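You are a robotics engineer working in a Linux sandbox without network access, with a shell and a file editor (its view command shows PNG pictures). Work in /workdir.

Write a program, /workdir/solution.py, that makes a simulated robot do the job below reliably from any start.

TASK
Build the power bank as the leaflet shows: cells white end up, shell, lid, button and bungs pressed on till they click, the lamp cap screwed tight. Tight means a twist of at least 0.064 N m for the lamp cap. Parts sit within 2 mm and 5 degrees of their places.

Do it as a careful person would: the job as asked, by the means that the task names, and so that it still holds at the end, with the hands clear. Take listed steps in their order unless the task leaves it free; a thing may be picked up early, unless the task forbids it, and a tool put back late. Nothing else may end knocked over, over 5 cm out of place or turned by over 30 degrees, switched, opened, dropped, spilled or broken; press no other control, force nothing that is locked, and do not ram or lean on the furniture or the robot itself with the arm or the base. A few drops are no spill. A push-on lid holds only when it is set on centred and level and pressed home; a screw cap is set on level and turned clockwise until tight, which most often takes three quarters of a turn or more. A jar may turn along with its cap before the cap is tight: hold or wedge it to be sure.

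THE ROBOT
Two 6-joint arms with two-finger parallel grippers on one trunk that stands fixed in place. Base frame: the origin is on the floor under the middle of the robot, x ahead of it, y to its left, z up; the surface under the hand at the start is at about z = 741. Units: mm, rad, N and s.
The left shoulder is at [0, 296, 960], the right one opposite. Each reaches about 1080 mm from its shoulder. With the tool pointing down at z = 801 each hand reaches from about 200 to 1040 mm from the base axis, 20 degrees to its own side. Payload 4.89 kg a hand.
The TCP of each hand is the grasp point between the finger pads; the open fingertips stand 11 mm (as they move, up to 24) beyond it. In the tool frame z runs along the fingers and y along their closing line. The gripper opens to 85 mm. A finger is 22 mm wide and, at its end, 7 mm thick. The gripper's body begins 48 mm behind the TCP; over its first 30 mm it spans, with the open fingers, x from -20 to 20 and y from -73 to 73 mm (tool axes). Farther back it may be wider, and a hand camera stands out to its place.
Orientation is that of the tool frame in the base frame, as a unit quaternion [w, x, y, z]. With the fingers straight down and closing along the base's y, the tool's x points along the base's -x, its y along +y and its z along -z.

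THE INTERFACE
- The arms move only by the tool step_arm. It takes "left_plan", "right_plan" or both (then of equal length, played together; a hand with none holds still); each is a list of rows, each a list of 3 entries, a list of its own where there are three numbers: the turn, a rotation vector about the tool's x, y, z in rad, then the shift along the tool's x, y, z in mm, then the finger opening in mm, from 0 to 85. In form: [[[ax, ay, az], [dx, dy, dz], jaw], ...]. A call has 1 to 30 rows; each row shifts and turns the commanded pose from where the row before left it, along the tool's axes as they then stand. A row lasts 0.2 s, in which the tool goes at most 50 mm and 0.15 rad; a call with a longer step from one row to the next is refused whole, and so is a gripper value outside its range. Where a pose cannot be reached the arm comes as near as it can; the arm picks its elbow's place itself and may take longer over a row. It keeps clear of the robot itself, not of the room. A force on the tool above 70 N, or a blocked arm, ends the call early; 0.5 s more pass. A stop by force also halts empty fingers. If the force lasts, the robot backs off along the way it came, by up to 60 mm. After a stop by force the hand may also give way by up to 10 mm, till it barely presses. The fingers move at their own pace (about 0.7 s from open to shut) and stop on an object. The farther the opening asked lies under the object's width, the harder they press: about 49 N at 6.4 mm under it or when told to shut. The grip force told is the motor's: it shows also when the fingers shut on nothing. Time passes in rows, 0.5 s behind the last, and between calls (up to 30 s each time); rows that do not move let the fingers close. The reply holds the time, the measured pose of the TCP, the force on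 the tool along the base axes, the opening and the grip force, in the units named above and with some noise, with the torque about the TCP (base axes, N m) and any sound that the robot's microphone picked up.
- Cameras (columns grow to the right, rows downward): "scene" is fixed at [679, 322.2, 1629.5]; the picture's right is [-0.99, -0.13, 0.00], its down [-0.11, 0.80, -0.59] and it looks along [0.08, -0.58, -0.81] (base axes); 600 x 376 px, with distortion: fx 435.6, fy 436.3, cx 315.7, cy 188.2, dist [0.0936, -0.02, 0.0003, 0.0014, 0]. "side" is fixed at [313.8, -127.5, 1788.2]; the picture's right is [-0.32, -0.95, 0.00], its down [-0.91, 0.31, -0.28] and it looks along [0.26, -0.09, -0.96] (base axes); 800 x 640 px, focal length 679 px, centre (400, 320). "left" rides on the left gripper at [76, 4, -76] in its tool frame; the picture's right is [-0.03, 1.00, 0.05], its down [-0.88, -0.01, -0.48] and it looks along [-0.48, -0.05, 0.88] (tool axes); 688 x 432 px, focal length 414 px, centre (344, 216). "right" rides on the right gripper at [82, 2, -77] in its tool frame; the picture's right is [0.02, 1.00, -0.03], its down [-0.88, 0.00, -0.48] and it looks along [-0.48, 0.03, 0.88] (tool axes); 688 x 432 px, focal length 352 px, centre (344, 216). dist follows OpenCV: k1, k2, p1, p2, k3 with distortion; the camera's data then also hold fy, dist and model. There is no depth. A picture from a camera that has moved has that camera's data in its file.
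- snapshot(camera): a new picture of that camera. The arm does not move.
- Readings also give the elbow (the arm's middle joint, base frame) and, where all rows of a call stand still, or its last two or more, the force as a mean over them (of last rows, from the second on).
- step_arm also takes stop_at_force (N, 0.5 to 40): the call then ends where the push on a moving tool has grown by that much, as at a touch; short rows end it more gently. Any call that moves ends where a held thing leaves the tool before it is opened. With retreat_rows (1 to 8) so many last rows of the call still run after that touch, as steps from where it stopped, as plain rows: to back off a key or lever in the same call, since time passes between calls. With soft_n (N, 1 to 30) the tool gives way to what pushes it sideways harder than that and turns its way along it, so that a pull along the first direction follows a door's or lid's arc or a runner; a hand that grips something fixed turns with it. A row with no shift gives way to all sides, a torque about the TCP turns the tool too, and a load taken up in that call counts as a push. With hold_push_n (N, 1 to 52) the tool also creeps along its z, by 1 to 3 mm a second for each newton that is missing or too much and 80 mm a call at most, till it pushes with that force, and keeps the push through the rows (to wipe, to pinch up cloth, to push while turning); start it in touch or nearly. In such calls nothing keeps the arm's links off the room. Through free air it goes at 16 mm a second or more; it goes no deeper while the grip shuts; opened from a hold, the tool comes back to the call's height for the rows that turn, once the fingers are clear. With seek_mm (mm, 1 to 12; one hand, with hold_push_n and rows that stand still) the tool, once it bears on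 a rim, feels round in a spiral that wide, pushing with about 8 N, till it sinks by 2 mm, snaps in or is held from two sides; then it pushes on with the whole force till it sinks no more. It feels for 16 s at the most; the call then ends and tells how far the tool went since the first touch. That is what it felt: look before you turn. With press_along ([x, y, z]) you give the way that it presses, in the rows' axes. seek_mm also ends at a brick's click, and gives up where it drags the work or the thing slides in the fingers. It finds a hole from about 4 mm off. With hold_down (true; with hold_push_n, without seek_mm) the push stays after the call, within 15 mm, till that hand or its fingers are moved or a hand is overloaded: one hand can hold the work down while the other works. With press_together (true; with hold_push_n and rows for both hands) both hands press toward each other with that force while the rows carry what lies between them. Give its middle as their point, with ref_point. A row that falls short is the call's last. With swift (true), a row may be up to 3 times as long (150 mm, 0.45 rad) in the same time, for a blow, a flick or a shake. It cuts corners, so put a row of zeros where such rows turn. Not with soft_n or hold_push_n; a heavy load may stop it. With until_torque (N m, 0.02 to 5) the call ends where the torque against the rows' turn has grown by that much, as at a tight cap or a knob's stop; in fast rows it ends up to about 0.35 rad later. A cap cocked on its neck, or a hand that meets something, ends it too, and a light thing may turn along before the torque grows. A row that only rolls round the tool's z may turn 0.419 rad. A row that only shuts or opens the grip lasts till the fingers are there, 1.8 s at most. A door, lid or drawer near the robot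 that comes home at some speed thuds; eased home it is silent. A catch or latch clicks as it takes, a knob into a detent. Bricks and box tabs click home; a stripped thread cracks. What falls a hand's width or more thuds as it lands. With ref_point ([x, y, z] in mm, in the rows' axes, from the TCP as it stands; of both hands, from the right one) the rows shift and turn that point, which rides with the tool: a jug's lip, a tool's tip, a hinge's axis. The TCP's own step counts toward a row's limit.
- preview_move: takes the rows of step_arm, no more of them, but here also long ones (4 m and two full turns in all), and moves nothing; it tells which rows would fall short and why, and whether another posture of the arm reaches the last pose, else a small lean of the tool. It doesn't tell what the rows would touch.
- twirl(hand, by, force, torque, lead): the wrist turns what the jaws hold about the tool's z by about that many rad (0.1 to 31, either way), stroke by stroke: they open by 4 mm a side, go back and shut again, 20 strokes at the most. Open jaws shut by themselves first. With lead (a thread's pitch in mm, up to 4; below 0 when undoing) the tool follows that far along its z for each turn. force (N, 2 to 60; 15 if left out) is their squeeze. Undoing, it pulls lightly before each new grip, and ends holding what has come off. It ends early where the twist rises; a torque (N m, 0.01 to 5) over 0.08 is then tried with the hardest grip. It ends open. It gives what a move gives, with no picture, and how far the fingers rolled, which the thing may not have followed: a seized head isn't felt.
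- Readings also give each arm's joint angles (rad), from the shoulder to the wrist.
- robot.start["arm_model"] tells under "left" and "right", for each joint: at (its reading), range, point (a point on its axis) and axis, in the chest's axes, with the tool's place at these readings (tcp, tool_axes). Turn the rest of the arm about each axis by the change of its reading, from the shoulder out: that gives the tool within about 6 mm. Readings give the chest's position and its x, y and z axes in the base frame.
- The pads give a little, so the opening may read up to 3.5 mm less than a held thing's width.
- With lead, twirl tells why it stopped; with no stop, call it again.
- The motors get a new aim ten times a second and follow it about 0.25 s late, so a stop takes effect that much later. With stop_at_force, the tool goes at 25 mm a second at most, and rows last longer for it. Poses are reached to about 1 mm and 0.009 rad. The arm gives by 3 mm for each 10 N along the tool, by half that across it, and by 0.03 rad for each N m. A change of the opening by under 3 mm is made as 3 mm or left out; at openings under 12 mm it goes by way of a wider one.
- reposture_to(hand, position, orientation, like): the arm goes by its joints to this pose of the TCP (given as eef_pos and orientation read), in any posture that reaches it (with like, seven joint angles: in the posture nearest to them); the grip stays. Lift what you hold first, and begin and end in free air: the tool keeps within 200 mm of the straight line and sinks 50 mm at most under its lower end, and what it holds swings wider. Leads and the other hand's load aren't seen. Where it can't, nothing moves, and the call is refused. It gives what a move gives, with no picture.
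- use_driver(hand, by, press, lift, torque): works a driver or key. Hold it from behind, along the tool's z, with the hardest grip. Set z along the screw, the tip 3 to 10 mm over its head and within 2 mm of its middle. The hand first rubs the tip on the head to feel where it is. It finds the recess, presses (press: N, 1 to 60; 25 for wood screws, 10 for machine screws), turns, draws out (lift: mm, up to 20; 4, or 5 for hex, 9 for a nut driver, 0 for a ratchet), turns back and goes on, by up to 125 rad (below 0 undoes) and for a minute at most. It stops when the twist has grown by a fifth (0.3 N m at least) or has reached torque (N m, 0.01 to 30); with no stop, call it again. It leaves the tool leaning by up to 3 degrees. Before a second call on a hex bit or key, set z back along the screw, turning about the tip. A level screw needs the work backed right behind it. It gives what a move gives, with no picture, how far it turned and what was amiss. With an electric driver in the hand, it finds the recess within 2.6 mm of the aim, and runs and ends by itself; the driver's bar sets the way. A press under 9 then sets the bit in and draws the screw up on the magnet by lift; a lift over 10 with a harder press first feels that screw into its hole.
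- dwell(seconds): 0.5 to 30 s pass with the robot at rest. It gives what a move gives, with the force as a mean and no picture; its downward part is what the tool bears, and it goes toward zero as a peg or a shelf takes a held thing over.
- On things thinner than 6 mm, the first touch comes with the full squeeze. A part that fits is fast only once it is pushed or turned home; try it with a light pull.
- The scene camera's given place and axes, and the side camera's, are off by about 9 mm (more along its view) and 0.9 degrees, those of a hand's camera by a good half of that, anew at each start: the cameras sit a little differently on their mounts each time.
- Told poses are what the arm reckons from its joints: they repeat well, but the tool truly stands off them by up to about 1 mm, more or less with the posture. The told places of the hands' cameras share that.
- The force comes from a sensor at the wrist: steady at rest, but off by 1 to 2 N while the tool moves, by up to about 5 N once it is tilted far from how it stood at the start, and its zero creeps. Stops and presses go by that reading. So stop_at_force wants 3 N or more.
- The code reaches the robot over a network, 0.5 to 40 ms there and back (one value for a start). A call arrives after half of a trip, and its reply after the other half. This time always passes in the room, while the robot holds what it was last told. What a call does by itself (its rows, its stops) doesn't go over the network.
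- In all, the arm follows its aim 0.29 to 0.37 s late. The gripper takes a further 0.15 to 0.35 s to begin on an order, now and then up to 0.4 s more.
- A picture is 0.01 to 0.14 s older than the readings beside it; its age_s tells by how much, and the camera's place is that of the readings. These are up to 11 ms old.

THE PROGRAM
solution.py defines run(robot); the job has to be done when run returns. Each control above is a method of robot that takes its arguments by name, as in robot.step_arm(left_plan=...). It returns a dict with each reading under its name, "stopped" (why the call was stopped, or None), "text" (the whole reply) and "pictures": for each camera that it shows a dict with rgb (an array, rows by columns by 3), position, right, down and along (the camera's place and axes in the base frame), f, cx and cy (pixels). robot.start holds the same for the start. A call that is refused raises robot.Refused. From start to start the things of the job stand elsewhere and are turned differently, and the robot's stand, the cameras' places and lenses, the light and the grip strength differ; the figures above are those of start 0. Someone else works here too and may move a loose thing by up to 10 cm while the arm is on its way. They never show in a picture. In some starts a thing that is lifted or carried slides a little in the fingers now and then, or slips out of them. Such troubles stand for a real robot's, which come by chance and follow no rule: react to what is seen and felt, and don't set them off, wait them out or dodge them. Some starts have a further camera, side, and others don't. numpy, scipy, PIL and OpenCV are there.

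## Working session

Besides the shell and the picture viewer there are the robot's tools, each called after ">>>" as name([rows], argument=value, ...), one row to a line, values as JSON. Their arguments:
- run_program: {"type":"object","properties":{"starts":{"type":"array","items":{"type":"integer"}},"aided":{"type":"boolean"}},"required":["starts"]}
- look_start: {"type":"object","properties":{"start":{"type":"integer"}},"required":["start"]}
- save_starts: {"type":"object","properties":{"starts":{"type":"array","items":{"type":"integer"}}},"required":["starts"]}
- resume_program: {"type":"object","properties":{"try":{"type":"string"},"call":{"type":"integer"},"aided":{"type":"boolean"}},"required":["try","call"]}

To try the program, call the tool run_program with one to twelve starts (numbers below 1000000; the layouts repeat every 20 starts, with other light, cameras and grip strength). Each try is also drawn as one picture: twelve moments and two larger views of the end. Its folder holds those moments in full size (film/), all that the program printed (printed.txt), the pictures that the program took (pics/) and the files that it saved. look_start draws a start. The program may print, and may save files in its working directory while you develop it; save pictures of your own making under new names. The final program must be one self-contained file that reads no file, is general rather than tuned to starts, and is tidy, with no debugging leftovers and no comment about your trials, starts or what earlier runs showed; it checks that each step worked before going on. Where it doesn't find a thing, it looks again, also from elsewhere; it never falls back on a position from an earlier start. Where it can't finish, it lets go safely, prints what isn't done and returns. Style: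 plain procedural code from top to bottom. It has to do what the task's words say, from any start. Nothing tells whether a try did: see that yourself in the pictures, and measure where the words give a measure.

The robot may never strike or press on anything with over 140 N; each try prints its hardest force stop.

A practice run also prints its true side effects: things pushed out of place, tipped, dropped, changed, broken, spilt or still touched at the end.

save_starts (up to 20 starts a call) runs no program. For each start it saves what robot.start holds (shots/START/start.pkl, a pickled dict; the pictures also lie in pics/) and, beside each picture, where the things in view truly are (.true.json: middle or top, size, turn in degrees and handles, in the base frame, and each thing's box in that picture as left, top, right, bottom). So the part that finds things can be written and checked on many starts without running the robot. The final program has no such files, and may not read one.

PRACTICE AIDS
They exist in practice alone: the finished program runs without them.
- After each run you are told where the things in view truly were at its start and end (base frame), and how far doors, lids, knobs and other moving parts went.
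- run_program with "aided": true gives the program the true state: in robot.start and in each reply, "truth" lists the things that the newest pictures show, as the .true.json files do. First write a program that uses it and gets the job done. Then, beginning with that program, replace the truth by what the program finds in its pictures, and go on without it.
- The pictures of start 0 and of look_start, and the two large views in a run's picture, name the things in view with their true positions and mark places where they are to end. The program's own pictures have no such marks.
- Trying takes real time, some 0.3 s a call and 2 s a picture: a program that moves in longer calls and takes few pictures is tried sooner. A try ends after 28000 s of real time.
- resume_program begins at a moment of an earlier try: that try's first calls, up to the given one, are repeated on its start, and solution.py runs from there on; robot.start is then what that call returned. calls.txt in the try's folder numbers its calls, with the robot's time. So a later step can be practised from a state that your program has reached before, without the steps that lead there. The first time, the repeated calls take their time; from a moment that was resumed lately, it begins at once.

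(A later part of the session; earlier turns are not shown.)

```bash
cd /workdir/dev; cat src/d_move.py src/e_see.py src/f_setup.py
```

```text
# ---------------------------------------------------------------- moving

def told(hand):
    return told_pose(STATE["reply"], hand)


def told_load(hand):
    return told(hand) @ STATE[hand]["load"]["grip"]


def opening(hand):
    return STATE["reply"][hand + "_opening"]


def listen(reply):
    STATE["sounds"] += re.findall("snap|click|pop", str(reply.get("heard")))
    return reply


def resync(hand):
    """Takes the pose that the arm was stopped at as the one it is told to keep."""
    arm, pose = STATE[hand], told(hand)
    if length(rotation_vector(invert(pose) @ arm["aim"])) < 0.012:
        pose[:3, :3] = arm["aim"][:3, :3]
    arm.update(aim=pose, sent=pose, trim=np.eye(4))


def command(side, control, **arguments):
    try:
        STATE["reply"] = listen(getattr(STATE["robot"], control)(**arguments))
    except STATE["robot"].Refused as refusal:
        resync(side)
        raise Trouble(f"the {side} arm refused a move: {refusal}") from None


def lose(kind, pose, why):
    """Gives up this go, and notes that the part has to be looked for, starting from this pose."""
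    STATE["astray"][kind] = pose
    raise Trouble(f"the {kind} {why}")


def follow(hand, poses, jaw=None, **options):
    """Plays the poses as rows. Tells whether a stop ended them."""
    arm = STATE[hand]
    if jaw is not None:
        arm["jaw"] = float(np.clip(jaw, 0, 85))
    for first in range(0, len(poses), 30):
        rows = []
        for pose in poses[first:first + 30]:
            move = invert(arm["sent"]) @ pose @ arm["trim"]
            rows.append([rotation_vector(move).tolist(), move[:3, 3].tolist(), arm["jaw"]])
            arm.update(aim=pose, sent=pose @ arm["trim"])
        command(hand, "step_arm", **{hand + "_plan": rows}, **options)
        stopped = bool(STATE["reply"]["stopped"])
        if stopped or "hold_push_n" in options:
            resync(hand)
        if arm["load"] and opening(hand) < arm["load"]["least"]:
            load, arm["load"] = arm["load"], None
            lose(load["kind"], told(hand) @ load["grip"], "slipped out of the fingers")
        if stopped:
            return True
    return False


def line(hand, start, end, stride=45.0):
    """Poses on the straight way between two, turning so that the wrist stays within its range."""
    rolls = roll_of(hand, start), roll_of(hand, end)
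    count = max(1, int(np.ceil(length(end[:3, 3] - start[:3, 3]) / stride)))
    while count < 200:
        poses = []
        for t in np.arange(1, count) / count:
            between = (1 - t) * start + t * end
            poses.append(rolled_pose(hand, between[:3, 3], unit(between[:3, 2]), (1 - t) * rolls[0] + t * rolls[1]))
        poses.append(end)
        steepest = max(length(rotation_vector(invert(a) @ b)) for a, b in zip([start] + poses, poses))
        if steepest < 0.14:
            return poses
        count = int(count * steepest / 0.135) + 1
    raise Trouble(f"the {hand} wrist cannot turn that way")


def glide(hand, goal, stride=45.0, jaw=None, **options):
    return follow(hand, line(hand, STATE[hand]["aim"], goal, stride), jaw, **options)


def settle(hand, goal):
    """Goes gently to a pose and makes up for what the arm misses it by, also in the moves that follow.
    Tells whether it touched something."""
    arm = STATE[hand]
    point = arm["load"]["grip"][:3, 3] if arm["load"] else np.zeros(3)
    stopped = glide(hand, goal, 5, stop_at_force=8)
    for _ in range(7):
        miss = apply(goal, point) - apply(told(hand), point)
        if stopped or length(miss[:2]) < 0.33 and abs(miss[2]) < 0.8:
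            break
        arm["trim"] = invert(goal) @ shift(*0.7 * miss) @ goal @ arm["trim"]
        stopped = follow(hand, [goal])
    return stopped


def set_jaw(hand, jaw):
    follow(hand, [STATE[hand]["aim"]], jaw)


def load_balls(hand):
    load = STATE[hand]["load"]
    return None if load is None else moved_balls(load["grip"], load["balls"])


def raised(pose, jaw, load=None):
    """The pose lifted till the empty hand passes over everything, or a load over what stands near."""
    balls = moved_balls(pose, hand_balls(jaw) if load is None else np.vstack([hand_balls(jaw), load]))
    floor = np.full(len(balls), STATE["table"] + (TRANSIT if load is None else CARRY))
    for thing in [] if load is None else STATE["things"]:
        hull, middle = hull_of(thing["kind"], thing["pose"]), middle_of(thing["kind"], thing["pose"])
        apart = length(balls[:, :2] - middle[:2]) - balls[:, 3] - length((hull - middle)[:, :2]).max()
        floor = np.maximum(floor, hull[:, 2].max() + 30 - 1.5 * np.maximum(apart - 25, 0))
    return shift(0, 0, max(0, (floor + balls[:, 3] - balls[:, 2]).max())) @ pose


def route(hand, goal, jaw):
    """A way up, across and down that keeps clear of the room: straight, by a detour or back the way the hand came."""
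    start, trail, load = STATE[hand]["aim"], STATE[hand]["trail"], load_balls(hand)
    first, last = raised(start, jaw, load), raised(goal, jaw, load)
    stride, sag = (45, 0) if load is None else (25, 200)
    ends = [(pose[:3, 2], roll_of(hand, pose)) for pose in (first, last)]
    level = np.array([0, 0, -1.0]), (ends[0][1] + ends[1][1]) / 2
    hubs = [[]]
    if "bench" in STATE:
        for point in apply(STATE["bench"], DETOURS):
            hubs += [[rolled_pose(hand, point, *turn) for turn in turns] for turns in ([level], [ends[0], level, ends[1]])]
    least = min(2.0, room_gap(hand, first, jaw, load), room_gap(hand, last, jaw, load)) - 2
    for hub in hubs + [trail[:count] for count in range(1, len(trail) + 1)]:
        stops = [first] + hub + [last]
        across = [pose for a, b in zip(stops, stops[1:]) for pose in line(hand, a, b, stride)]
        across = [raised(shift(0, 0, -sag) @ pose, jaw, load) for pose in across]
        if all(room_gap(hand, pose, jaw, load) >= least for pose in across):
            STATE[hand]["trail"] = (stops[-2::-1] + trail)[:20]
            stops = [start, first, first] + across + [last, goal, goal]
            return [pose for a, b in zip(stops, stops[1:]) for pose in line(hand, a, b, stride + 1)]
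    STATE[hand]["shy"] += 6
    raise Trouble(f"no free way for the {hand} hand")


def travel(hand, goal, jaw=None):
    """Takes the hand over the things to a pose in free air."""
    STATE[hand]["trim"] = np.eye(4)
    for _ in range(2):
        if follow(hand, route(hand, goal, STATE[hand]["jaw"] if jaw is None else jaw), jaw):
            STATE["knocks"] += 1
            raise (Trouble if STATE["knocks"] < 2 else Stuck)(f"the {hand} arm met something on its way")
        miss = invert(goal) @ told(hand)
        if length(miss[:3, 3]) < 3 and length(rotation_vector(miss)) < 0.025:
            return
        resync(hand)
    raise Trouble(f"the {hand} hand did not get to its place")


def park(hand):
    side = 1 if hand == "left" else -1
    point = np.array([370, 450 if hand == "left" else -170, 1230.0])
    if length(STATE[hand]["aim"][:3, 3] - point) > 20:
        travel(hand, rolled_pose(hand, point, np.array([0, 0, -1.0]), side * -0.2), 85)
    note_parked(hand)


def take_turn(hand):
    """Gets the other arm out of this one's way."""
    park(OTHER[hand])


# ---------------------------------------------------------------- pictures

CHANNELS = {"grey": (.33, .34, .33), "purple": (.5, -1, .5), "warm": (.7, .3, -1), "lemon": (-.6, 1.3, -.7),
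            "red": (1, -.7, -.3), "teal": (-1.1, .8, .3), "green": (-.9, 1.5, -.6)}
PAINTS = {"purple": (245, 295, .3), "red": (-25, 24, .4), "orange": (0, 40, .4), "yellow": (39, 66, .5),
          "green": (85, 170, .17), "teal": (150, 204, .38)}       # least and greatest hue, least saturation


def camera_pose(picture):
    pose = shift(*picture["position"])
    pose[:3, :3] = Rotation.from_matrix(np.array([picture["right"], picture["down"], picture["along"]]).T).as_matrix()
    return pose


def snap(hand):
    picture = listen(STATE["robot"].snapshot(camera=hand))["pictures"][hand]
    return prepared({"hand": hand, "rgb": picture["rgb"], "told": camera_pose(picture), "f": picture["f"],
                     "centre": np.array([picture["cx"] - .5, picture["cy"] - .5]), "jaw": opening(hand)})


def prepared(view):
    """Masks the hand's own fingers and takes out the colour cast, which their grey shows."""
    arm, tool = STATE[view["hand"]], tool_at(view)
    tip, half = tip_depth(view["jaw"]), view["jaw"] / 2
    pads, free = None, np.zeros(view["rgb"].shape[:2], np.uint8)
    free[2:-2, 2:-2] = 1
    for side in (-1, 1):
        pads = paint(view, apply(tool, box(16, 3, tip - 34, tip - 12, 0, side * (half + 3.5))), pads)
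        pad = box(23.5, 9, tip - 40, tip, 0, side * (half + 3.9))
        link = np.vstack([box(20, 12, tip - 9, tip - 6, 0, side * (half + 8)),
                          box(26, 24, tip - 50, tip - 38, 0, side * (half + 11))])
        knuckle = np.vstack([box(34, 22, tip - 52, tip - 42, 0, side * (half + 11)),
                             box(40, 60, -66, -50, 0, side * 45)])
        for body in (pad, link, knuckle):
            paint(view, apply(tool, body), free, 0)
    white = arm.setdefault("white", view["rgb"][pads > 0].mean(0))
    return {**view, "rgb": view["rgb"] * np.float32(white.mean() / white), "free": free}


def eye(view):
    return view["told"] @ STATE[view["hand"]]["error"]


def tool_at(view):
    return view["told"] @ invert(STATE[view["hand"]]["mount"])


def project(view, points, camera=None):
    local = apply(invert(eye(view) if camera is None else camera), points)
    return local[..., :2] / np.maximum(local[..., 2:], 1) * view["f"] + view["centre"]


def on_level(view, pixels, z):
    flat = (np.asarray(pixels, float) - view["centre"]) / view["f"]
    camera = eye(view)
    way = np.concatenate([flat, np.ones(flat.shape[:-1] + (1,))], -1) @ camera[:3, :3].T
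    return camera[:3, 3] + way * (z - camera[2, 3]) / np.minimum(way[..., 2:], -0.05)


def sample(image, pixels, how=cv2.INTER_LINEAR):
    grid = np.asarray(pixels, np.float32)
    flat = grid.reshape(-1, 1, 2) if grid.ndim < 3 else grid
    return cv2.remap(image, flat, None, how).reshape(grid.shape[:-1] + image.shape[2:])


def shows(view, points):
    """Which of the points lie in the picture and clear of the fingers."""
    return sample(view["free"], project(view, points), cv2.INTER_NEAREST) > 0


def channel(view, name):
    if name not in view:
        view[name] = cv2.GaussianBlur(view["rgb"] @ np.float32(CHANNELS[name]), (0, 0), 0.7)
    return view[name]


def silhouette(view, points):
    return cv2.convexHull(np.clip(project(view, points), -5000, 5000).astype(np.float32))


def paint(view, points, mask=None, value=1):
    """Fills the outline of a convex body in a mask."""
    mask = np.zeros(view["rgb"].shape[:2], np.uint8) if mask is None else mask
    return cv2.fillConvexPoly(mask, np.round(silhouette(view, points) * 8).astype(np.int32), value, shift=3)


def painted(view, colour):
    """The mask of the pixels that have this colour."""
    if "paints" not in view:
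        hue, saturation, value = cv2.split(cv2.cvtColor(cv2.GaussianBlur(view["rgb"], (0, 0), 0.7), cv2.COLOR_RGB2HSV))
        masks = {name: ((hue - low) % 360 < high - low) & (saturation > least) & (saturation * value > 9)
                 for name, (low, high, least) in PAINTS.items()}
        masks["green"] &= value < 0.8 * np.median(value)
        masks["black"] = (value < 0.55 * np.median(value)) & (saturation * value < 14)
        view["paints"] = {name: mask & (view["free"] > 0) for name, mask in masks.items()}
    return view["paints"][colour]


def spots(view, z, radius, sign):
    """The places on a level where bright (sign 1) or dark (sign -1) round spots show, the clearest first."""
    corner = on_level(view, view["centre"], z) - [450, 450, 0]
    square = rectangle(100, 100, 0, 450, 450)
    warp = cv2.getPerspectiveTransform(np.float32(project(view, corner + square)), np.float32(square[:, :2]))
    image = cv2.warpPerspective(np.log(channel(view, "grey") + 25), warp, (900, 900), borderMode=cv2.BORDER_REPLICATE)
    disc = np.float32(np.clip(radius + 0.5 - np.hypot(*np.mgrid[-24:25, -24:25]), 0, 1))
    kernel = disc - cv2.GaussianBlur(disc, (0, 0), 2.2)
    strength = cv2.filter2D(image, -1, sign * kernel / kernel[kernel > 0].sum())
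    strength *= cv2.warpPerspective(view["free"], warp, (900, 900))
    rows, columns = np.nonzero((strength >= cv2.dilate(strength, np.ones((15, 15)))) & (strength > 0.06))
    return corner + np.stack([columns, rows, 0 * rows], 1)[np.argsort(-strength[rows, columns])[:120]]


def grids(points, sizes):
    """The places (pose, scale, count) where points form the two rows of four of the cells, best first."""
    flat = points[:, 0] + 1j * points[:, 1]
    model = np.array([complex(x, y) for x, y in CELL_GRID])
    apart = np.abs(flat[:, None] - flat)
    found = []
    for i, j in zip(*np.nonzero((apart > 75 * sizes[0]) & (apart < 75 * sizes[1]))):
        miss = np.abs((flat[i] + (model - model[0]) * (flat[j] - flat[i]) / 75)[:, None] - flat)
        hit = miss.min(1) < 3.5
        if hit.sum() >= 6:
            turn, middle = np.polyfit(model[hit], flat[miss.argmin(1)[hit]], 1)
            found.append((upright([middle.real, middle.imag, points[0, 2]], np.angle(turn)), abs(turn),
                          hit.sum() - miss.min(1)[hit].mean() / 4))
    return sorted(found, key=lambda item: -item[2])


def outline_samples(view, camera, pose, size, loops):
    """Points on a part's outlines with their outward directions in the picture, loop by loop."""
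    source = apply(invert(pose), camera[:3, 3]) / size
    for loop in loops:
        corners = loop["points"]
        if loop["facing"] and loop["facing"] * (source[2] - corners[0, 2]) < 0.15 * length(source):
            continue
        pixels = project(view, apply(pose, corners * size), camera).astype(np.float32)
        order = cv2.convexHull(pixels, returnPoints=False).ravel()
        points, normals = [], []
        for i, j in zip(order, np.roll(order, -1)):
            span = length(corners[j] - corners[i])
            trim = min(loop.get("round", 0) / span, 0.4)
            count = int(np.clip(max(span / 2.5, length(pixels[j] - pixels[i]) / 5), 1, 24))
            t = trim + (1 - 2 * trim) * (np.arange(count)[:, None] + .5) / count
            points += list(corners[i] * (1 - t) + corners[j] * t)
            normals += [unit((pixels[j] - pixels[i])[::-1] * [1, -1])] * count
        points, normals = np.array(points), np.array(normals)
        seen = sample(view["free"], project(view, apply(pose, points * size), camera), cv2.INTER_NEAREST) > 0
        if "well" in loop:
            depth, radius = loop["well"]
            mouth = points + (source - points) * depth / (source[2] - points[:, 2:])
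            seen &= length((mouth - corners.mean(0))[:, :2]) < radius
        if seen.any():
            yield points[seen], normals[seen], loop


def signed(fall, sign):
    return sign * fall if sign else np.abs(fall)


def edge_points(image, pixels, normals, sign, reach):
    """The steepest fall (sign 1), rise (sign -1) or either (sign 0) of the image along each outward normal."""
    steps = np.arange(-reach - 1, reach + 1.01, 0.25)
    profile = sample(image, pixels[:, None] + steps[:, None] * normals[:, None], cv2.INTER_CUBIC)
    slope = signed(profile[:, :-4] - profile[:, 4:], sign)
    best = np.clip(slope.argmax(1), 1, slope.shape[1] - 2)
    before, peak, after = (slope[np.arange(len(best)), best + k] for k in (-1, 0, 1))
    offset = steps[best + 2] + 0.125 * np.clip((before - after) / np.minimum(before - 2 * peak + after, -1e-6), -2, 2)
    return pixels + offset[:, None] * normals, (np.abs(offset) < reach) & (peak > 3.5)


def fit(views, loops, pose, axes, spread, reaches=(6, 3, 2)):
    """Moves a part till its outlines lie on the pictures' edges.

    spread gives the uncertainty of the shift and the turn in the frame axes, then,
    if wanted, of the scale and of the camera's shift and turn; 0 holds a value fixed.
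    Returns the pose, the share of the outline that was met, the scale and the camera's error.
    """
    spread = np.r_[spread, np.zeros(13 - len(spread))]

    def unpack(free):
        x = np.zeros(13)
        x[spread > 0] = free * spread[spread > 0]
        return (axes @ shift(*x[:3]) @ spin(*x[3:6]) @ invert(axes) @ pose, STATE["scale"] * (1 + x[6]),
                shift(*x[7:10]) @ spin(*x[10:]))

    def misses(free):
        place, size, off = unpack(free)
        return np.concatenate([((project(view, apply(place, points * size), camera @ off) - edges) * normals).sum(1)
                               for view, camera, points, edges, normals in matches])

    free = np.zeros((spread > 0).sum())
    for reach in reaches:
        place, size, off = unpack(free)
        matches, total = [], 0
        for view in views:
            camera, found = eye(view) @ off, []
            for points, normals, loop in outline_samples(view, camera, place, size, loops):
                pixels = project(view, apply(place, points * size), camera)
                edges, good = edge_points(channel(view, loop["channel"]), pixels, normals, loop["sign"], reach)
                found.append((points[good], edges[good], normals[good]))
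                total += len(points)
            if found:
                matches.append((view, eye(view), *map(np.concatenate, zip(*found))))
        if sum(len(match[2]) for match in matches) < max(8, total / 5):
            return pose, 0.0, STATE["scale"], np.eye(4)
        soft = max(0.5, reach / 4)
        free = least_squares(lambda x: np.r_[soft * np.arcsinh(misses(x) / soft), 0.6 * x], free,
                             loss="soft_l1", f_scale=2 * soft, max_nfev=12, xtol=1e-3).x
    place, size, off = unpack(free)
    return place, (np.abs(misses(free)) < 1).sum() / total, size, off


def ranked(views, loops, poses):
    """Poses that look much alike, sorted by how well their outlines meet the pictures' edges."""
    poses = np.array(poses)
    scores = np.zeros(len(poses))
    for view in views:
        for points, normals, loop in outline_samples(view, eye(view), poses[len(poses) // 2], STATE["scale"], loops):
            pixels = project(view, np.einsum("pij,nj->pni", poses[:, :3, :3], points * STATE["scale"])
                             + poses[:, None, :3, 3])
            image = channel(view, loop["channel"])
            fall = signed(sample(image, pixels - 2 * normals) - sample(image, pixels + 2 * normals), loop["sign"])
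            scores += (np.clip(fall, -10, 25) * sample(view["free"], pixels, cv2.INTER_NEAREST)).sum(1)
    return poses[np.argsort(-scores)]


# ---------------------------------------------------------------- getting to know the bench

def heading_to(hand, point):
    out = point - STATE[hand]["base"]
    return np.arctan2(out[1], out[0])


def look_at(hand, target, yaw, tilt, distance, aside=0.0, low=False):
    """A picture of the target from that far and as near that side as reach and room allow, or None."""
    arm = STATE[hand]
    options = [(turn, lean) for turn in np.arange(-5, 6) * 0.25 for lean in np.arange(9) * 0.12]
    for turn, lean in sorted(options, key=lambda option: np.hypot(0.4 * option[0], option[1])):
        pose = spin(0, 0, yaw + turn) @ spin(0, tilt - lean, 0) @ DOWN
        pose[:3, 3] = target - apply(pose @ arm["mount"] @ arm["error"], [aside, -0.08 * distance, distance])
        pose = raised(pose, 85.0, np.array([[0, 0, 30, 20.0]]) if low else None)
        if room_gap(hand, pose, 85.0) > 12:
            travel(hand, pose, 85)
            return snap(hand)
    return None


def holder_in(view, z):
    """The holder's pose and scale as they seem on a level, or None."""
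    grey = channel(view, "grey")
    deck = np.array([[x, y, HOLDER_TOP] for x in (47, 60) for y in (-12, 0, 12)]
                    + [[x, 0, HOLDER_TOP] for x in (-42, -17, 8)])
    found = []
    for pose, size, count in grids(spots(view, z, 6, 1), (0.78, 1.25))[:12]:
        for place in (pose, pose @ spin(0, 0, np.pi)):
            place = place @ shift(-CELLS_X * size, 0, 0)
            points = apply(place, deck * size)
            shade = sample(grey, project(view, points)).mean() / np.median(grey)
            if shade < 0.6 and shows(view, points).all():
                found.append((shade - 0.15 * count, place, size))
    return min(found, key=lambda item: item[0])[1:] if found else None


def set_bench(holder):
    """Takes the table's height and the bench's direction from the holder in its jig."""
    STATE["table"] = holder[2, 3] - 2.3 - 10 * STATE["scale"]
    STATE["bench"] = upright([*holder[:2, 3], STATE["table"]], yaw_of(holder) + (np.pi if holder[1, 0] > 0 else 0))
    STATE["leaflet"] = STATE["bench"] @ EASEL, (-320, 0, -150), (320, 330, 0)
    STATE["things"] = [{"kind": "holder", "pose": holder, "fitted": True}]


def calibrate(hand):
    """Finds the error of the hand's camera from pictures of the holder from several sides.

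    Returns the holder's pose as this arm reckons it and the kit's scale.
    """
    take_turn(hand)
    arm, pose = STATE[hand], STATE["things"][0]["pose"]
    marks = np.array([[x + CELLS_X, y, 0] for x, y in CELL_GRID])
    middle = apply(pose, marks.mean(0))
    sights = []
    for yaw, tilt, distance, aside in ((1.45, 0.5, 225, 0), (1.2, 0.0, 225, 0), (0, 0.1, 330, -110), (0, 0.1, 230, 70),
                                       (-1.2, 0.0, 225, 0), (-1.45, 0.5, 225, 0)):
        view = look_at(hand, middle, heading_to(hand, middle) + yaw, tilt, distance, aside)
        found = view and holder_in(view, pose[2, 3])
        if found:
            sights.append((view, apply(found[0], marks * found[1])))
    sights = [(view, points) for view, points in sights
              if length(points - np.median([other for _, other in sights], axis=0)).max() < 19]
    if len(sights) < 4:
        raise Trouble(f"the {hand} camera saw the holder too seldom")
    spread = np.array([20, 20, 20, 0.1, 0.1, 5, 5, 5, 0.01, 0.01, 0.01])

    def unpack(x):
        x = x * spread
        return (upright(middle + x[:3], x[3]) @ shift(*-middle) @ pose, STATE["scale"] + x[4],
                arm["error"] @ shift(*x[5:8]) @ spin(*x[8:]))

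    def misses(x):
        place, size, error = unpack(x)
        return np.concatenate([(project(view, apply(place, marks * size), view["told"] @ error)
                                - project(view, points)).ravel() for view, points in sights] + [2 * x])

    scale = STATE["scale"]
    pose, STATE["scale"], arm["error"] = unpack(least_squares(misses, np.zeros(11), loss="soft_l1").x)
    pose, share, size, off = fit([view for view, _ in sights], PARTS["holder"]["loops"], pose, upright(middle, 0),
                                 [5, 5, 5, 0, 0, 0.05, 0.05, 5, 5, 5, 0.02, 0.02, 0.02], (5, 3, 2, 1.5))
    arm["error"], STATE["scale"] = arm["error"] @ off if share > 0.6 else np.eye(4), scale
    if share <= 0.6:
        raise Trouble(f"the {hand} camera's pictures of the holder do not agree")
    return pose, size


def find_holder():
    """Finds the holder, and with it the kit's scale, the bench and the right camera's error."""
    for x, y, yaw in ((740, -170, 0), (660, -280, 0), (760, -20, 0.3), (560, -150, 0), (850, -250, 0), (600, -400, 0)):
        view = look_at("right", np.array([x, y, STATE["table"]]), yaw, 0.2, 470)
        found = view and holder_in(view, STATE["table"] + 12)
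        if found:
            set_bench(found[0])
            try:
                pose, STATE["scale"] = calibrate("right")
                STATE["right"]["reckoning"] = np.eye(4)
                return set_bench(pose)
            except Trouble as trouble:
                print(trouble)
    raise Stuck("the cell holder was not found")


def enlist_left():
    """Finds how the left arm's reckoning differs from the right one's. Without that it stays idle."""
    try:
        pose, size = calibrate("left")
        STATE["left"]["reckoning"] = shift(*(pose - STATE["things"][0]["pose"])[:3, 3])
        note("left", six(invert(STATE["things"][0]["pose"]) @ pose), 100 * (size / STATE["scale"] - 1))
    except Trouble as trouble:
        print(trouble)
```

```bash
cd /workdir/dev; cat src/g_find.py
```

```text
# ---------------------------------------------------------------- finding the parts

def hull_of(kind, pose=STANDING):
    return apply(pose, PARTS[kind]["hull"] * STATE["scale"])


def middle_of(kind, pose):
    corners = hull_of(kind)
    return apply(pose, (corners.min(0) + corners.max(0)) / 2)


def resting(kind, rest, point, yaw, lift=0.0):
    """The pose of a part that lies in this way with its middle over a point of the table."""
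    solids = np.array(PARTS[kind]["solids"]) * STATE["scale"]
    foot = (solids[:, :3] @ rest[2, :3] - solids[:, 3:6] @ np.abs(rest[2, :3])).min()
    x, y, _ = middle_of(kind, rest)
    return upright([*point[:2], STATE["table"] + lift - foot], yaw) @ shift(-x, -y, 0) @ rest


def coat_of(kind):
    return [body * STATE["scale"] for body in PARTS[kind].get("coat", [PARTS[kind]["hull"]])]


def held_loops(kind):
    return PARTS[kind].get("held", PARTS[kind]["loops"])


def end_for_end(kind, pose):
    return pose @ shift(*2 * coat_of(kind)[0].mean(0)) @ DOWN


def padded(thing, margin):
    corners = hull_of(thing["kind"])
    return apply(thing["pose"], corners + margin * np.sign(np.round(corners - corners.mean(0), 3)))


def loose(kind):
    return [thing for thing in STATE["things"] if thing["kind"] == kind and not thing["fitted"]]


def fitted(kind):
    return [thing for thing in STATE["things"] if thing["kind"] == kind and thing["fitted"]]


def missing():
    return [kind for kind, part in PARTS.items() if len(loose(kind) + fitted(kind)) < part["count"]]


def forget(thing):
    STATE["things"] = [other for other in STATE["things"] if other is not thing]


def things_gap(balls, things):
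    """The least distance from the balls to these things."""
    least = 99.0
    for thing in things:
        local = apply(invert(thing["pose"]), balls[:, :3])
        if (length(local) - balls[:, 3]).min() < 125 + least:
            solids = np.array(PARTS[thing["kind"]]["solids"])[:, None] * STATE["scale"]
            outside = np.abs(local - solids[..., :3]) - solids[..., 3:6]
            beside = outside[..., :2] + solids[..., 6:]
            beside = length(np.maximum(beside, 0)) + np.minimum(beside.max(-1), 0) - solids[..., 6]
            both = np.stack([beside, outside[..., 2]], -1)
            least = min(least, (length(np.maximum(both, 0)) + np.minimum(both.max(-1), 0) - balls[:, 3]).min())
    return least


def blob_guesses(kind, view):
    """Poses whose silhouettes cover a patch of the part's colour."""
    part = PARTS[kind]
    mask = cv2.morphologyEx(painted(view, part["colour"]).astype(np.uint8), cv2.MORPH_OPEN, np.ones((2, 2)))
    for contour in cv2.findContours(mask, cv2.RETR_EXTERNAL, cv2.CHAIN_APPROX_SIMPLE)[0]:
        blob = cv2.convexHull(contour).astype(np.float32) - 0.5
        area, (centre, _, _) = cv2.contourArea(blob), cv2.minAreaRect(blob)
        for rest in part["sought"] if area > 25 else []:
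            start = on_level(view, centre, middle_of(kind, resting(kind, rest, (0, 0), 0))[2])

            def misfit(x):
                outline = silhouette(view, hull_of(kind, resting(kind, rest, start[:2] + x[:2], x[2] / 30)))
                common = cv2.intersectConvexConvex(blob, outline)[0]
                return 1 - common / (area + cv2.contourArea(outline) - common)

            first = min((np.array([0, 0, 30 * yaw]) for yaw in np.arange(0, np.pi, 0.2)), key=misfit)
            if misfit(first) < 0.62:
                best = minimize(misfit, first, method="Nelder-Mead",
                                options={"initial_simplex": first + 3 * np.eye(4, 3), "xatol": .3, "fatol": .01})
                if best.fun < 0.45:
                    yield resting(kind, rest, start[:2] + best.x[:2], best.x[2] / 30)


def shade(view, pose, marks):
    """How bright these points of a part show against the table; hidden ones count as in between."""
    points, grey = apply(pose, marks * STATE["scale"]), channel(view, "grey")
    return np.where(shows(view, points), sample(grey, project(view, points)) / np.median(grey[::8, ::8]), 0.7).mean()


def guesses(kind, view):
    """The poses at which a picture seems to show such a part."""
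    table, scale = STATE["table"], STATE["scale"]
    if "sought" in PARTS[kind]:
        yield from blob_guesses(kind, view)
    if kind == "cell":
        for point in spots(view, table + 2 + 64 * scale, 7 * scale, 1):
            pose = resting(kind, STANDING, point, 0, 2)
            if painted(view, "purple")[paint(view, hull_of(kind, pose)) > 0].mean() > 0.1:
                yield pose
    if kind == "board":
        for stand in STATE["stands"][-3:]:
            for middle in (-42, 0, 42):
                yield ranked([view], PORTS, [
                    resting(kind, STANDING, apply(stand, [(middle + x) * scale, y, 0]), yaw_of(stand) + yaw, 4)
                    for x in range(-10, 11) for y in range(-6, 7) for yaw in (-0.1, 0, 0.1)])[0]
    if kind == "lid":
        for point in spots(view, table + 17 * scale, 8.4 * scale, 1)[:30]:
            poses = [upright([*point[:2], table], yaw) @ shift(-NECK_X * scale, 0, 0) for yaw in np.arange(0, 6.28, 0.03)]
            if shade(view, poses[0], circle(19, 11.5, NECK_X)) < 0.6:
                yield min(poses, key=lambda pose: shade(view, pose, box(80, 48, 11.5, 11.5, 24)))
    if kind == "cap":
        for point in spots(view, table + 11 * scale, 13.5 * scale, 1)[:40]:
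            yield resting(kind, STANDING, point, 0)
    if kind == "spacer":
        for pose, _, _ in grids(spots(view, table + 5 + 10 * scale, 5.4 * scale, -1), (0.93 * scale, 1.07 * scale))[:12:4]:
            yield resting(kind, STANDING, pose[:3, 3], yaw_of(pose), 5)


def overturned(kind, view):
    """The poses at which a picture seems to show the hollow of the cap or the pockets of the spacer."""
    scale = STATE["scale"]
    points = spots(view, STATE["table"] + 15.5 * scale, 10 * scale, -1)
    if kind == "cap":
        return [resting(kind, DOWN, point, 0) for point in points[:30]]
    return [resting(kind, DOWN, pose[:3, 3], yaw_of(pose)) for pose, _, _ in grids(points, (0.9 * scale, 1.1 * scale))[:12:4]]


def upside_down(views, shell):
    """Whether the shell's large letters, which belong above the small ones, show below them."""
    rows = np.array([[[x, 27.5, side * z] for x in range(-44, 45)] for side in (1, -1) for z in (6, 8, 10, 12, 19)])
    middle, evidence = shell @ shift(*middle_of("shell", STANDING)), 0.0
    for view in views:
        source = apply(invert(middle), eye(view)[:3, 3])
        points = apply(middle, rows * [1, np.sign(source[1]), 1] * STATE["scale"])
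        seen = shows(view, points).all(0)
        if abs(source[1]) > 30 + 0.35 * length(source) and seen.mean() > 0.5:
            shades = sample(view["rgb"], project(view, points))[:, seen, 0].mean(1).reshape(2, 5)
            above, below = shades[:, :4].mean(1) - shades[:, 4]
            evidence += below - above
    return evidence > 5


def refined(kind, views, pose, reaches=(6, 3, 2), askew=False):
    """A part's pose fitted to the pictures, and the share of its outline that they bear out."""
    axes = upright(middle_of(kind, pose), yaw_of(pose))
    if askew:
        return fit(views, held_loops(kind), pose, axes, [4, 4, 1.5, 0.04, 0.04, 0.1], reaches)[:2]
    standing = tilt_of(pose) < 0.5
    lean = 0.04 if standing and kind in CARDS else 0
    lift = 4.0 if kind in ("spacer", "plate") else 2.0 if standing and kind == "cell" else 0.3
    turn = 0 if standing and PARTS[kind]["turns"] is ALL_ROUND else 0.15
    pose, share, _, _ = fit(views, PARTS[kind]["loops"], pose, axes, [6, 6, lift, 0, lean, turn], reaches)
    if lean:
        top = shift(*2 * middle_of(kind, STANDING))
        pose = upright((pose @ top)[:3, 3], yaw_of(pose)) @ invert(top)
    if kind == "shell" and upside_down(views, pose):
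        pose = end_for_end(kind, pose)
    return pose, share


def detect(kind, views, finder=guesses):
    """All that looks like this part, as (pose, share), the likeliest first."""
    found = []
    for view in views:
        for pose in finder(kind, view):
            middle = middle_of(kind, pose)
            if on_bench(view, middle) and not any(length(middle - middle_of(kind, other)) < 9 and share > 0.75
                                                  for other, share in found):
                pose, share = refined(kind, [view], pose)
                if share > 0.5:
                    found.append(refined(kind, [v for v in views if v is view or shows(v, hull_of(kind, pose)).mean() > .6],
                                         pose, (5, 3, 2)))
    best = []
    for pose, share in sorted(found, key=lambda item: -item[1]):
        if share > 0.4 and all(length(middle_of(kind, pose) - middle_of(kind, other)) > 15 for other, _ in best):
            best.append((pose, share))
    return best


def on_bench(view, point):
    """Whether a point lies over the free table and not behind the leaflet, whose drawings look like parts."""
    x, y, _ = apply(invert(STATE["bench"]), point)
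    leaflet, low, high = STATE["leaflet"]
    source, end = apply(invert(leaflet), [eye(view)[:3, 3], point])
    crossing = source + (end - source) * source[2] / (source[2] - end[2])
    drawn = end[2] < 0 < source[2] and low[0] < crossing[0] < high[0] and low[1] < crossing[1] < high[1]
    return not drawn and -600 < x < WALL_X and FRONT_Y < y < WALL_Y


def find_leaflet(views):
    """Narrows the room kept for the leaflet to where its edges show. Tells whether they did."""
    def edges(size):
        return [loop(rectangle(420, 297, 0, 0, 148.5) * size / STATE["scale"], "grey")]

    pose = ranked(views, edges(1), [STATE["bench"] @ upright([0, y, 0], yaw) @ spin(1.08, 0, 0)
                                    for y in range(160, 240) for yaw in np.arange(-0.04, 0.041, 0.01)])[0]
    grown = ranked(views, edges(1), [pose @ shift(x, 0, 0) @ np.diag([size, size, 1, 1]) for x in range(-150, 151, 3)
                                     for size in np.arange(0.88, 1.125, 0.01)])[0]
    size, pose[:3, 3] = length(grown[:3, 0]), grown[:3, 3]
    pose, share, _, _ = fit(views, edges(size), pose, upright(pose[:3, 3], yaw_of(pose)), [5, 5, 0, 0.02, 0, 0.02])
    if share > 0.5:
        STATE["leaflet"] = pose, (-212 * size, -3, -150), (212 * size, 300 * size, 1)
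    return share > 0.5


def add_loose(kind, pose, share=1.0, **more):
    STATE["things"].append({"kind": kind, "pose": pose, "share": share, "fitted": False, "askew": False, "fetched": False,
                            **more})


def unclaimed(kind, pose):
    """Whether no known thing stands where this part seems to be."""
    middle = np.array([[*middle_of(kind, pose)[:2], STATE["table"] + z, 0] for z in (3, 8, 12, 30)])
    return things_gap(middle, STATE["things"]) > 1.5


def take_stock(views):
    """Lists the missing parts that the pictures show, but for those that may have fallen."""
    for kind in missing():
        for pose, share in [] if kind in STATE["astray"] else detect(kind, views):
            wanted = PARTS[kind]["count"] - len(fitted(kind)) - len(loose(kind))
            if unclaimed(kind, pose) and (wanted > 0 or wanted > -2 and share > 0.7):
                add_loose(kind, pose, share)
                if kind in CARDS:
                    STATE["stands"].append(pose)


def survey():
    """Looks the whole table over, from other places each time. Returns the pictures."""
    take_turn("right")
    bench, (turn, nudge) = STATE["bench"], ((0, 0), (0.5, 40), (-0.5, -40), (1.2, 0))[STATE["surveys"] % 4]
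    STATE["surveys"] += 1
    views = [look_at("right", apply(bench, [x + nudge, y + nudge / 2, 0]), yaw_of(bench) + np.pi / 2 + turn, 0.25, 440)
             for x, y in ((-310, -170), (-310, 150), (-30, 150), (250, 150), (250, -170), (-30, -170))]
    return [view for view in views if view]


def find_parts():
    """Finds the leaflet and lists the loose parts."""
    found = False
    for _ in range(2):
        if missing() or not found:
            views = survey()
            found = found or find_leaflet(views)
            take_stock(views)
            note("missing", missing(), found, STATE["scale"], STATE["table"])


# ---------------------------------------------------------------- finding a part that has fallen or been moved

def stray_paint(kind, view):
    """The picture as 1 where the part's colour shows on no known one of its kind, 0 where it may be hidden, else -1."""
    evidence = -np.float32(view["free"])
    for thing in STATE["things"]:
        paint(view, padded(thing, 0), evidence, -0.2)
    mask = cv2.morphologyEx(np.uint8(painted(view, PARTS[kind]["colour"])), cv2.MORPH_CLOSE, np.ones((3, 3)))
    cv2.drawContours(evidence, cv2.findContours(mask, cv2.RETR_EXTERNAL, cv2.CHAIN_APPROX_SIMPLE)[0], -1, 1, -1)
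    for thing in loose(kind) + fitted(kind):
        paint(view, padded(thing, 2), evidence, 0)
    return {**view, "rgb": evidence}


def stray_points(marked):
    """For each patch of colour, the point on its line of sight that the other pictures bear out best."""
    heights, points = np.arange(2, 125, 2), []
    blurred = [cv2.blur(view["rgb"], (7, 7)) for view in marked]
    for view in marked:
        _, _, stats, centres = cv2.connectedComponentsWithStats(np.uint8(view["rgb"] > 0))
        for centre in centres[1:][stats[1:, cv2.CC_STAT_AREA] > 25]:
            ray = np.array([on_level(view, centre, STATE["table"] + z) for z in heights])
            votes = sum(sample(image, project(other, ray)) for other, image in zip(marked, blurred)) - heights / 120
            point = ray[votes > votes.max() - 0.15].mean(0)
            if votes.max() > 0.3 and on_bench(view, point):
                points.append((votes.max(), point))
    points.sort(key=lambda item: -item[0])
    return [point for i, (_, point) in enumerate(points) if all(length(point - other) > 9 for _, other in points[:i])]


def silhouette_fit(kind, marked, point, rounds):
    """The pose near a point in which the part best covers its colour in the pictures, and how well it does."""
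    coat = coat_of(kind)
    corners, centre = np.vstack(coat), coat[0].mean(0)
    radius, patches = length(corners - centre).max(), []
    for view in marked:
        zoom = 28 / radius * length(eye(view)[:3, 3] - point) / view["f"]
        offset = 40 - zoom * project(view, point)
        patches.append({**view, "f": zoom * view["f"], "centre": zoom * view["centre"] + offset,
                        "rgb": cv2.warpAffine(view["rgb"], np.column_stack([zoom * np.eye(2), offset]), (80, 80))})
    evidence = np.array([patch["rgb"] for patch in patches])
    coloured, bare = np.maximum(evidence, 0).ravel(), np.maximum(-evidence, 0).ravel()

    def placed(turn, x):
        return shift(*point + radius * x[:3]) @ spin(*x[3:]) @ turn @ shift(*-centre)

    def overlap(pose):
        cover = np.zeros_like(evidence)
        for patch, mask in zip(patches, cover):
            for body in coat:
                paint(patch, apply(pose, body), mask)
        above = apply(pose, corners)[:, 2].min() - STATE["table"]
        return cover.ravel() @ coloured / (1 + coloured.sum() + cover.ravel() @ bare) - 0.01 * abs(min(above, 4))

    groups = [[spin(0, 0, yaw) @ rest @ flip for yaw in ALL_ROUND]
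              for rest in (STANDING, ON_END, ON_SIDE) for flip in (STANDING, spin(np.pi, 0, 0) if rest is not ON_END else DOWN)]
    groups += [[spin(*turn) for turn in Rotation.random(100, random_state=seed).as_rotvec()] for seed in range(3)]
    poses = []
    for group in groups:
        x = np.zeros(6)
        turn = max(group, key=lambda turn: overlap(placed(turn, x)))
        for stride in (0.2, -0.08)[:rounds]:
            x = minimize(lambda x: -overlap(placed(turn, x)), x, method="Nelder-Mead",
                         options={"initial_simplex": x + stride * np.eye(7, 6), "maxfev": 160}).x
        poses.append(placed(turn, x))
    pose = max(poses, key=overlap)
    return pose, overlap(pose)


def end_contrast(kind, views, pose):
    """How clearly the marks of the part's end show where this pose has them; below 0 if they should and do not."""
    name, high, low, facing = PARTS[kind]["ends"]
    points, contrasts = apply(pose, np.array([high, low]) * STATE["scale"]), []
    for view in views:
        slant = facing * unit(eye(view)[:3, 3] - points[1].mean(0)) @ pose[:3, 2] if facing else 1
        if slant > 0.3 and shows(view, points).all():
            (high, low), grey = (sample(channel(view, one), project(view, points)).mean(1) for one in (name, "grey"))
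            contrasts.append((high - low) / grey.sum() - 0.1)
    return max(contrasts, default=0.0)


def right_way_round(kind, views, pose):
    """Of the poses with this silhouette, the one that the marks show, or else the handiest, fitted to the edges."""
    ways = np.linspace(-0.2, 0.2, 27) * max(20, np.ptp(hull_of(kind)[:, 2]))
    poses = [ranked(views, held_loops(kind), [end @ upright([0, 0, way], yaw) for way in ways])[0]
             for yaw in (BOTH_WAYS if kind == "lid" else (0,)) for end in (pose, end_for_end(kind, pose))]
    poses = [refined(kind, views, pose, (5, 3, 2), askew=True)[0] for pose in poses]
    pose = poses[kind == "shell" and bool(upside_down(views, poses[0]))]
    if "ends" in PARTS[kind]:
        note("ends", *[end_contrast(kind, views, pose) for pose in poses])
        pose = max(poses, key=lambda pose: end_contrast(kind, views, pose) + 0.03 * pose[2, 2])
    if kind == "divider":
        pose = max(poses, key=lambda pose: pose[:3, 2] @ (unit(STATE["right"]["base"] - pose[:3, 3]) + [0, 0, 3]))
    if PARTS[kind]["turns"] is ALL_ROUND:
        pose = pose @ spin(0, 0, np.arctan2(pose[2, 1], pose[2, 0]))
    return pose


def sightings(kind, views, near=None):
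    """Where the pictures show such a part that is not on the list, however it lies, as (pose, merit), best first.

    Near a given point, each is worked out with care.
    """
    found = []
    if "colour" in PARTS[kind]:
        marked = [stray_paint(kind, view) for view in views]
        points = [point for point in stray_points(marked) if near is None or length((point - near)[:2]) < 50]
        found = [silhouette_fit(kind, marked, point, 0) for point in points[:25]]
        if found and near is not None:
            found = [silhouette_fit(kind, marked, points[np.argmax([merit for _, merit in found])], 2)]
    else:
        loops = PARTS[kind]["loops"]
        starts = [ranked(views, loops, [shift(*way * unit((eye(view) - pose)[:3, 3])) @ pose for way in range(-8, 40)])[0]
                  for view in views for finder in (guesses, overturned) for pose, _ in detect(kind, [view], finder)[:3]]
        starts = [pose for pose in starts if unclaimed(kind, pose)]
        if kind in STATE["astray"]:
            starts.append(ranked(views, loops, [shift(0, 0, -fall) @ STATE["astray"][kind] for fall in range(-15, 130)])[0])
        found = [fit([view for view in views if shows(view, hull_of(kind, pose)).mean() > 0.5], loops, pose, pose,
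                     [4, 4, 4, 0.1, 0.1, 0.1])[:2] for pose in starts if near is None or length((pose[:3, 3] - near)[:2]) < 50]
    return sorted(found, key=lambda item: -item[1])


def look_round(point, turns, tilt, distance, low=False):
    take_turn("right")
    views = [look_at("right", point, heading_to("right", point) + turn, tilt, distance, low=low) for turn in turns]
    return [view for view in views if view]


def examine(kind, pose, merit):
    """The pose of a part that was sighted, from close pictures all round it, or None if it is not there."""
    point, found = middle_of(kind, pose), []
    views = look_round(point, (2.3, 0.8, -0.8, -2.3), -0.3, 190 + length(np.ptp(hull_of(kind), axis=0)), low=True)
    for pose, merit in sightings(kind, views, point)[:1] + [(pose, merit / 2)]:
        pose = right_way_round(kind, views, pose)
        share = refined(kind, views, pose, (2,), askew=True)[1]
        note("examined", kind, merit, share, six(invert(STATE["bench"]) @ pose)[:3], np.degrees(tilt_of(pose)))
        found.append((merit + share, pose))
    merit, pose = max(found, key=lambda item: item[0])
    return pose if merit > 1 else None


def search(kind):
    """Looks for a part round the place where it was last, then all over the table, and lists it if it is found."""
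    last, seen = STATE["astray"].get(kind), []
    for attempt in range(3):
        if attempt or last is None:
            views = survey()
        else:
            views = look_round(np.r_[middle_of(kind, last)[:2], STATE["table"] + 20], (1.1, 0, -1.1), 0.2, 360)
        take_stock(views)
        if last is None and loose(kind):
            return
        standing = [(pose, share) for pose, share in detect(kind, views) if unclaimed(kind, pose)]
        for pose, merit in sorted(sightings(kind, views)[:3] + standing[:2], key=lambda item: -item[1]):
            middle = middle_of(kind, pose)
            note("sighting", kind, merit, apply(invert(STATE["bench"]), middle))
            if merit > 0.3 and all(length(middle - other) > 20 for other in seen):
                seen.append(middle)
                pose = examine(kind, pose, merit)
                if pose is not None:
                    STATE["astray"].pop(kind, None)
                    return adopt(kind, pose)
    STATE["astray"].pop(kind, None)
    take_stock(views)


def adopt(kind, pose):
    """Lists a part as it was found, as lying square on a face if it nearly does."""
    middle, axis = shift(*middle_of(kind, pose)), pose[:3, np.abs(pose[2, :3]).argmax()]
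    square = middle @ spin(*np.cross(axis, [0, 0, np.sign(axis[2])])) @ invert(middle) @ pose
    if length(hull_of(kind, pose) - hull_of(kind, square)).max() < (4 if kind in CARDS else 2.5):
        pose = square
    askew = tilt_of(pose) > 0.02
    if not askew and abs(pose[2, 3] - STATE["table"]) < 2:
        pose[2, 3] = STATE["table"]
    add_loose(kind, pose if askew else upright(pose[:3, 3], yaw_of(pose)), askew=askew)
```

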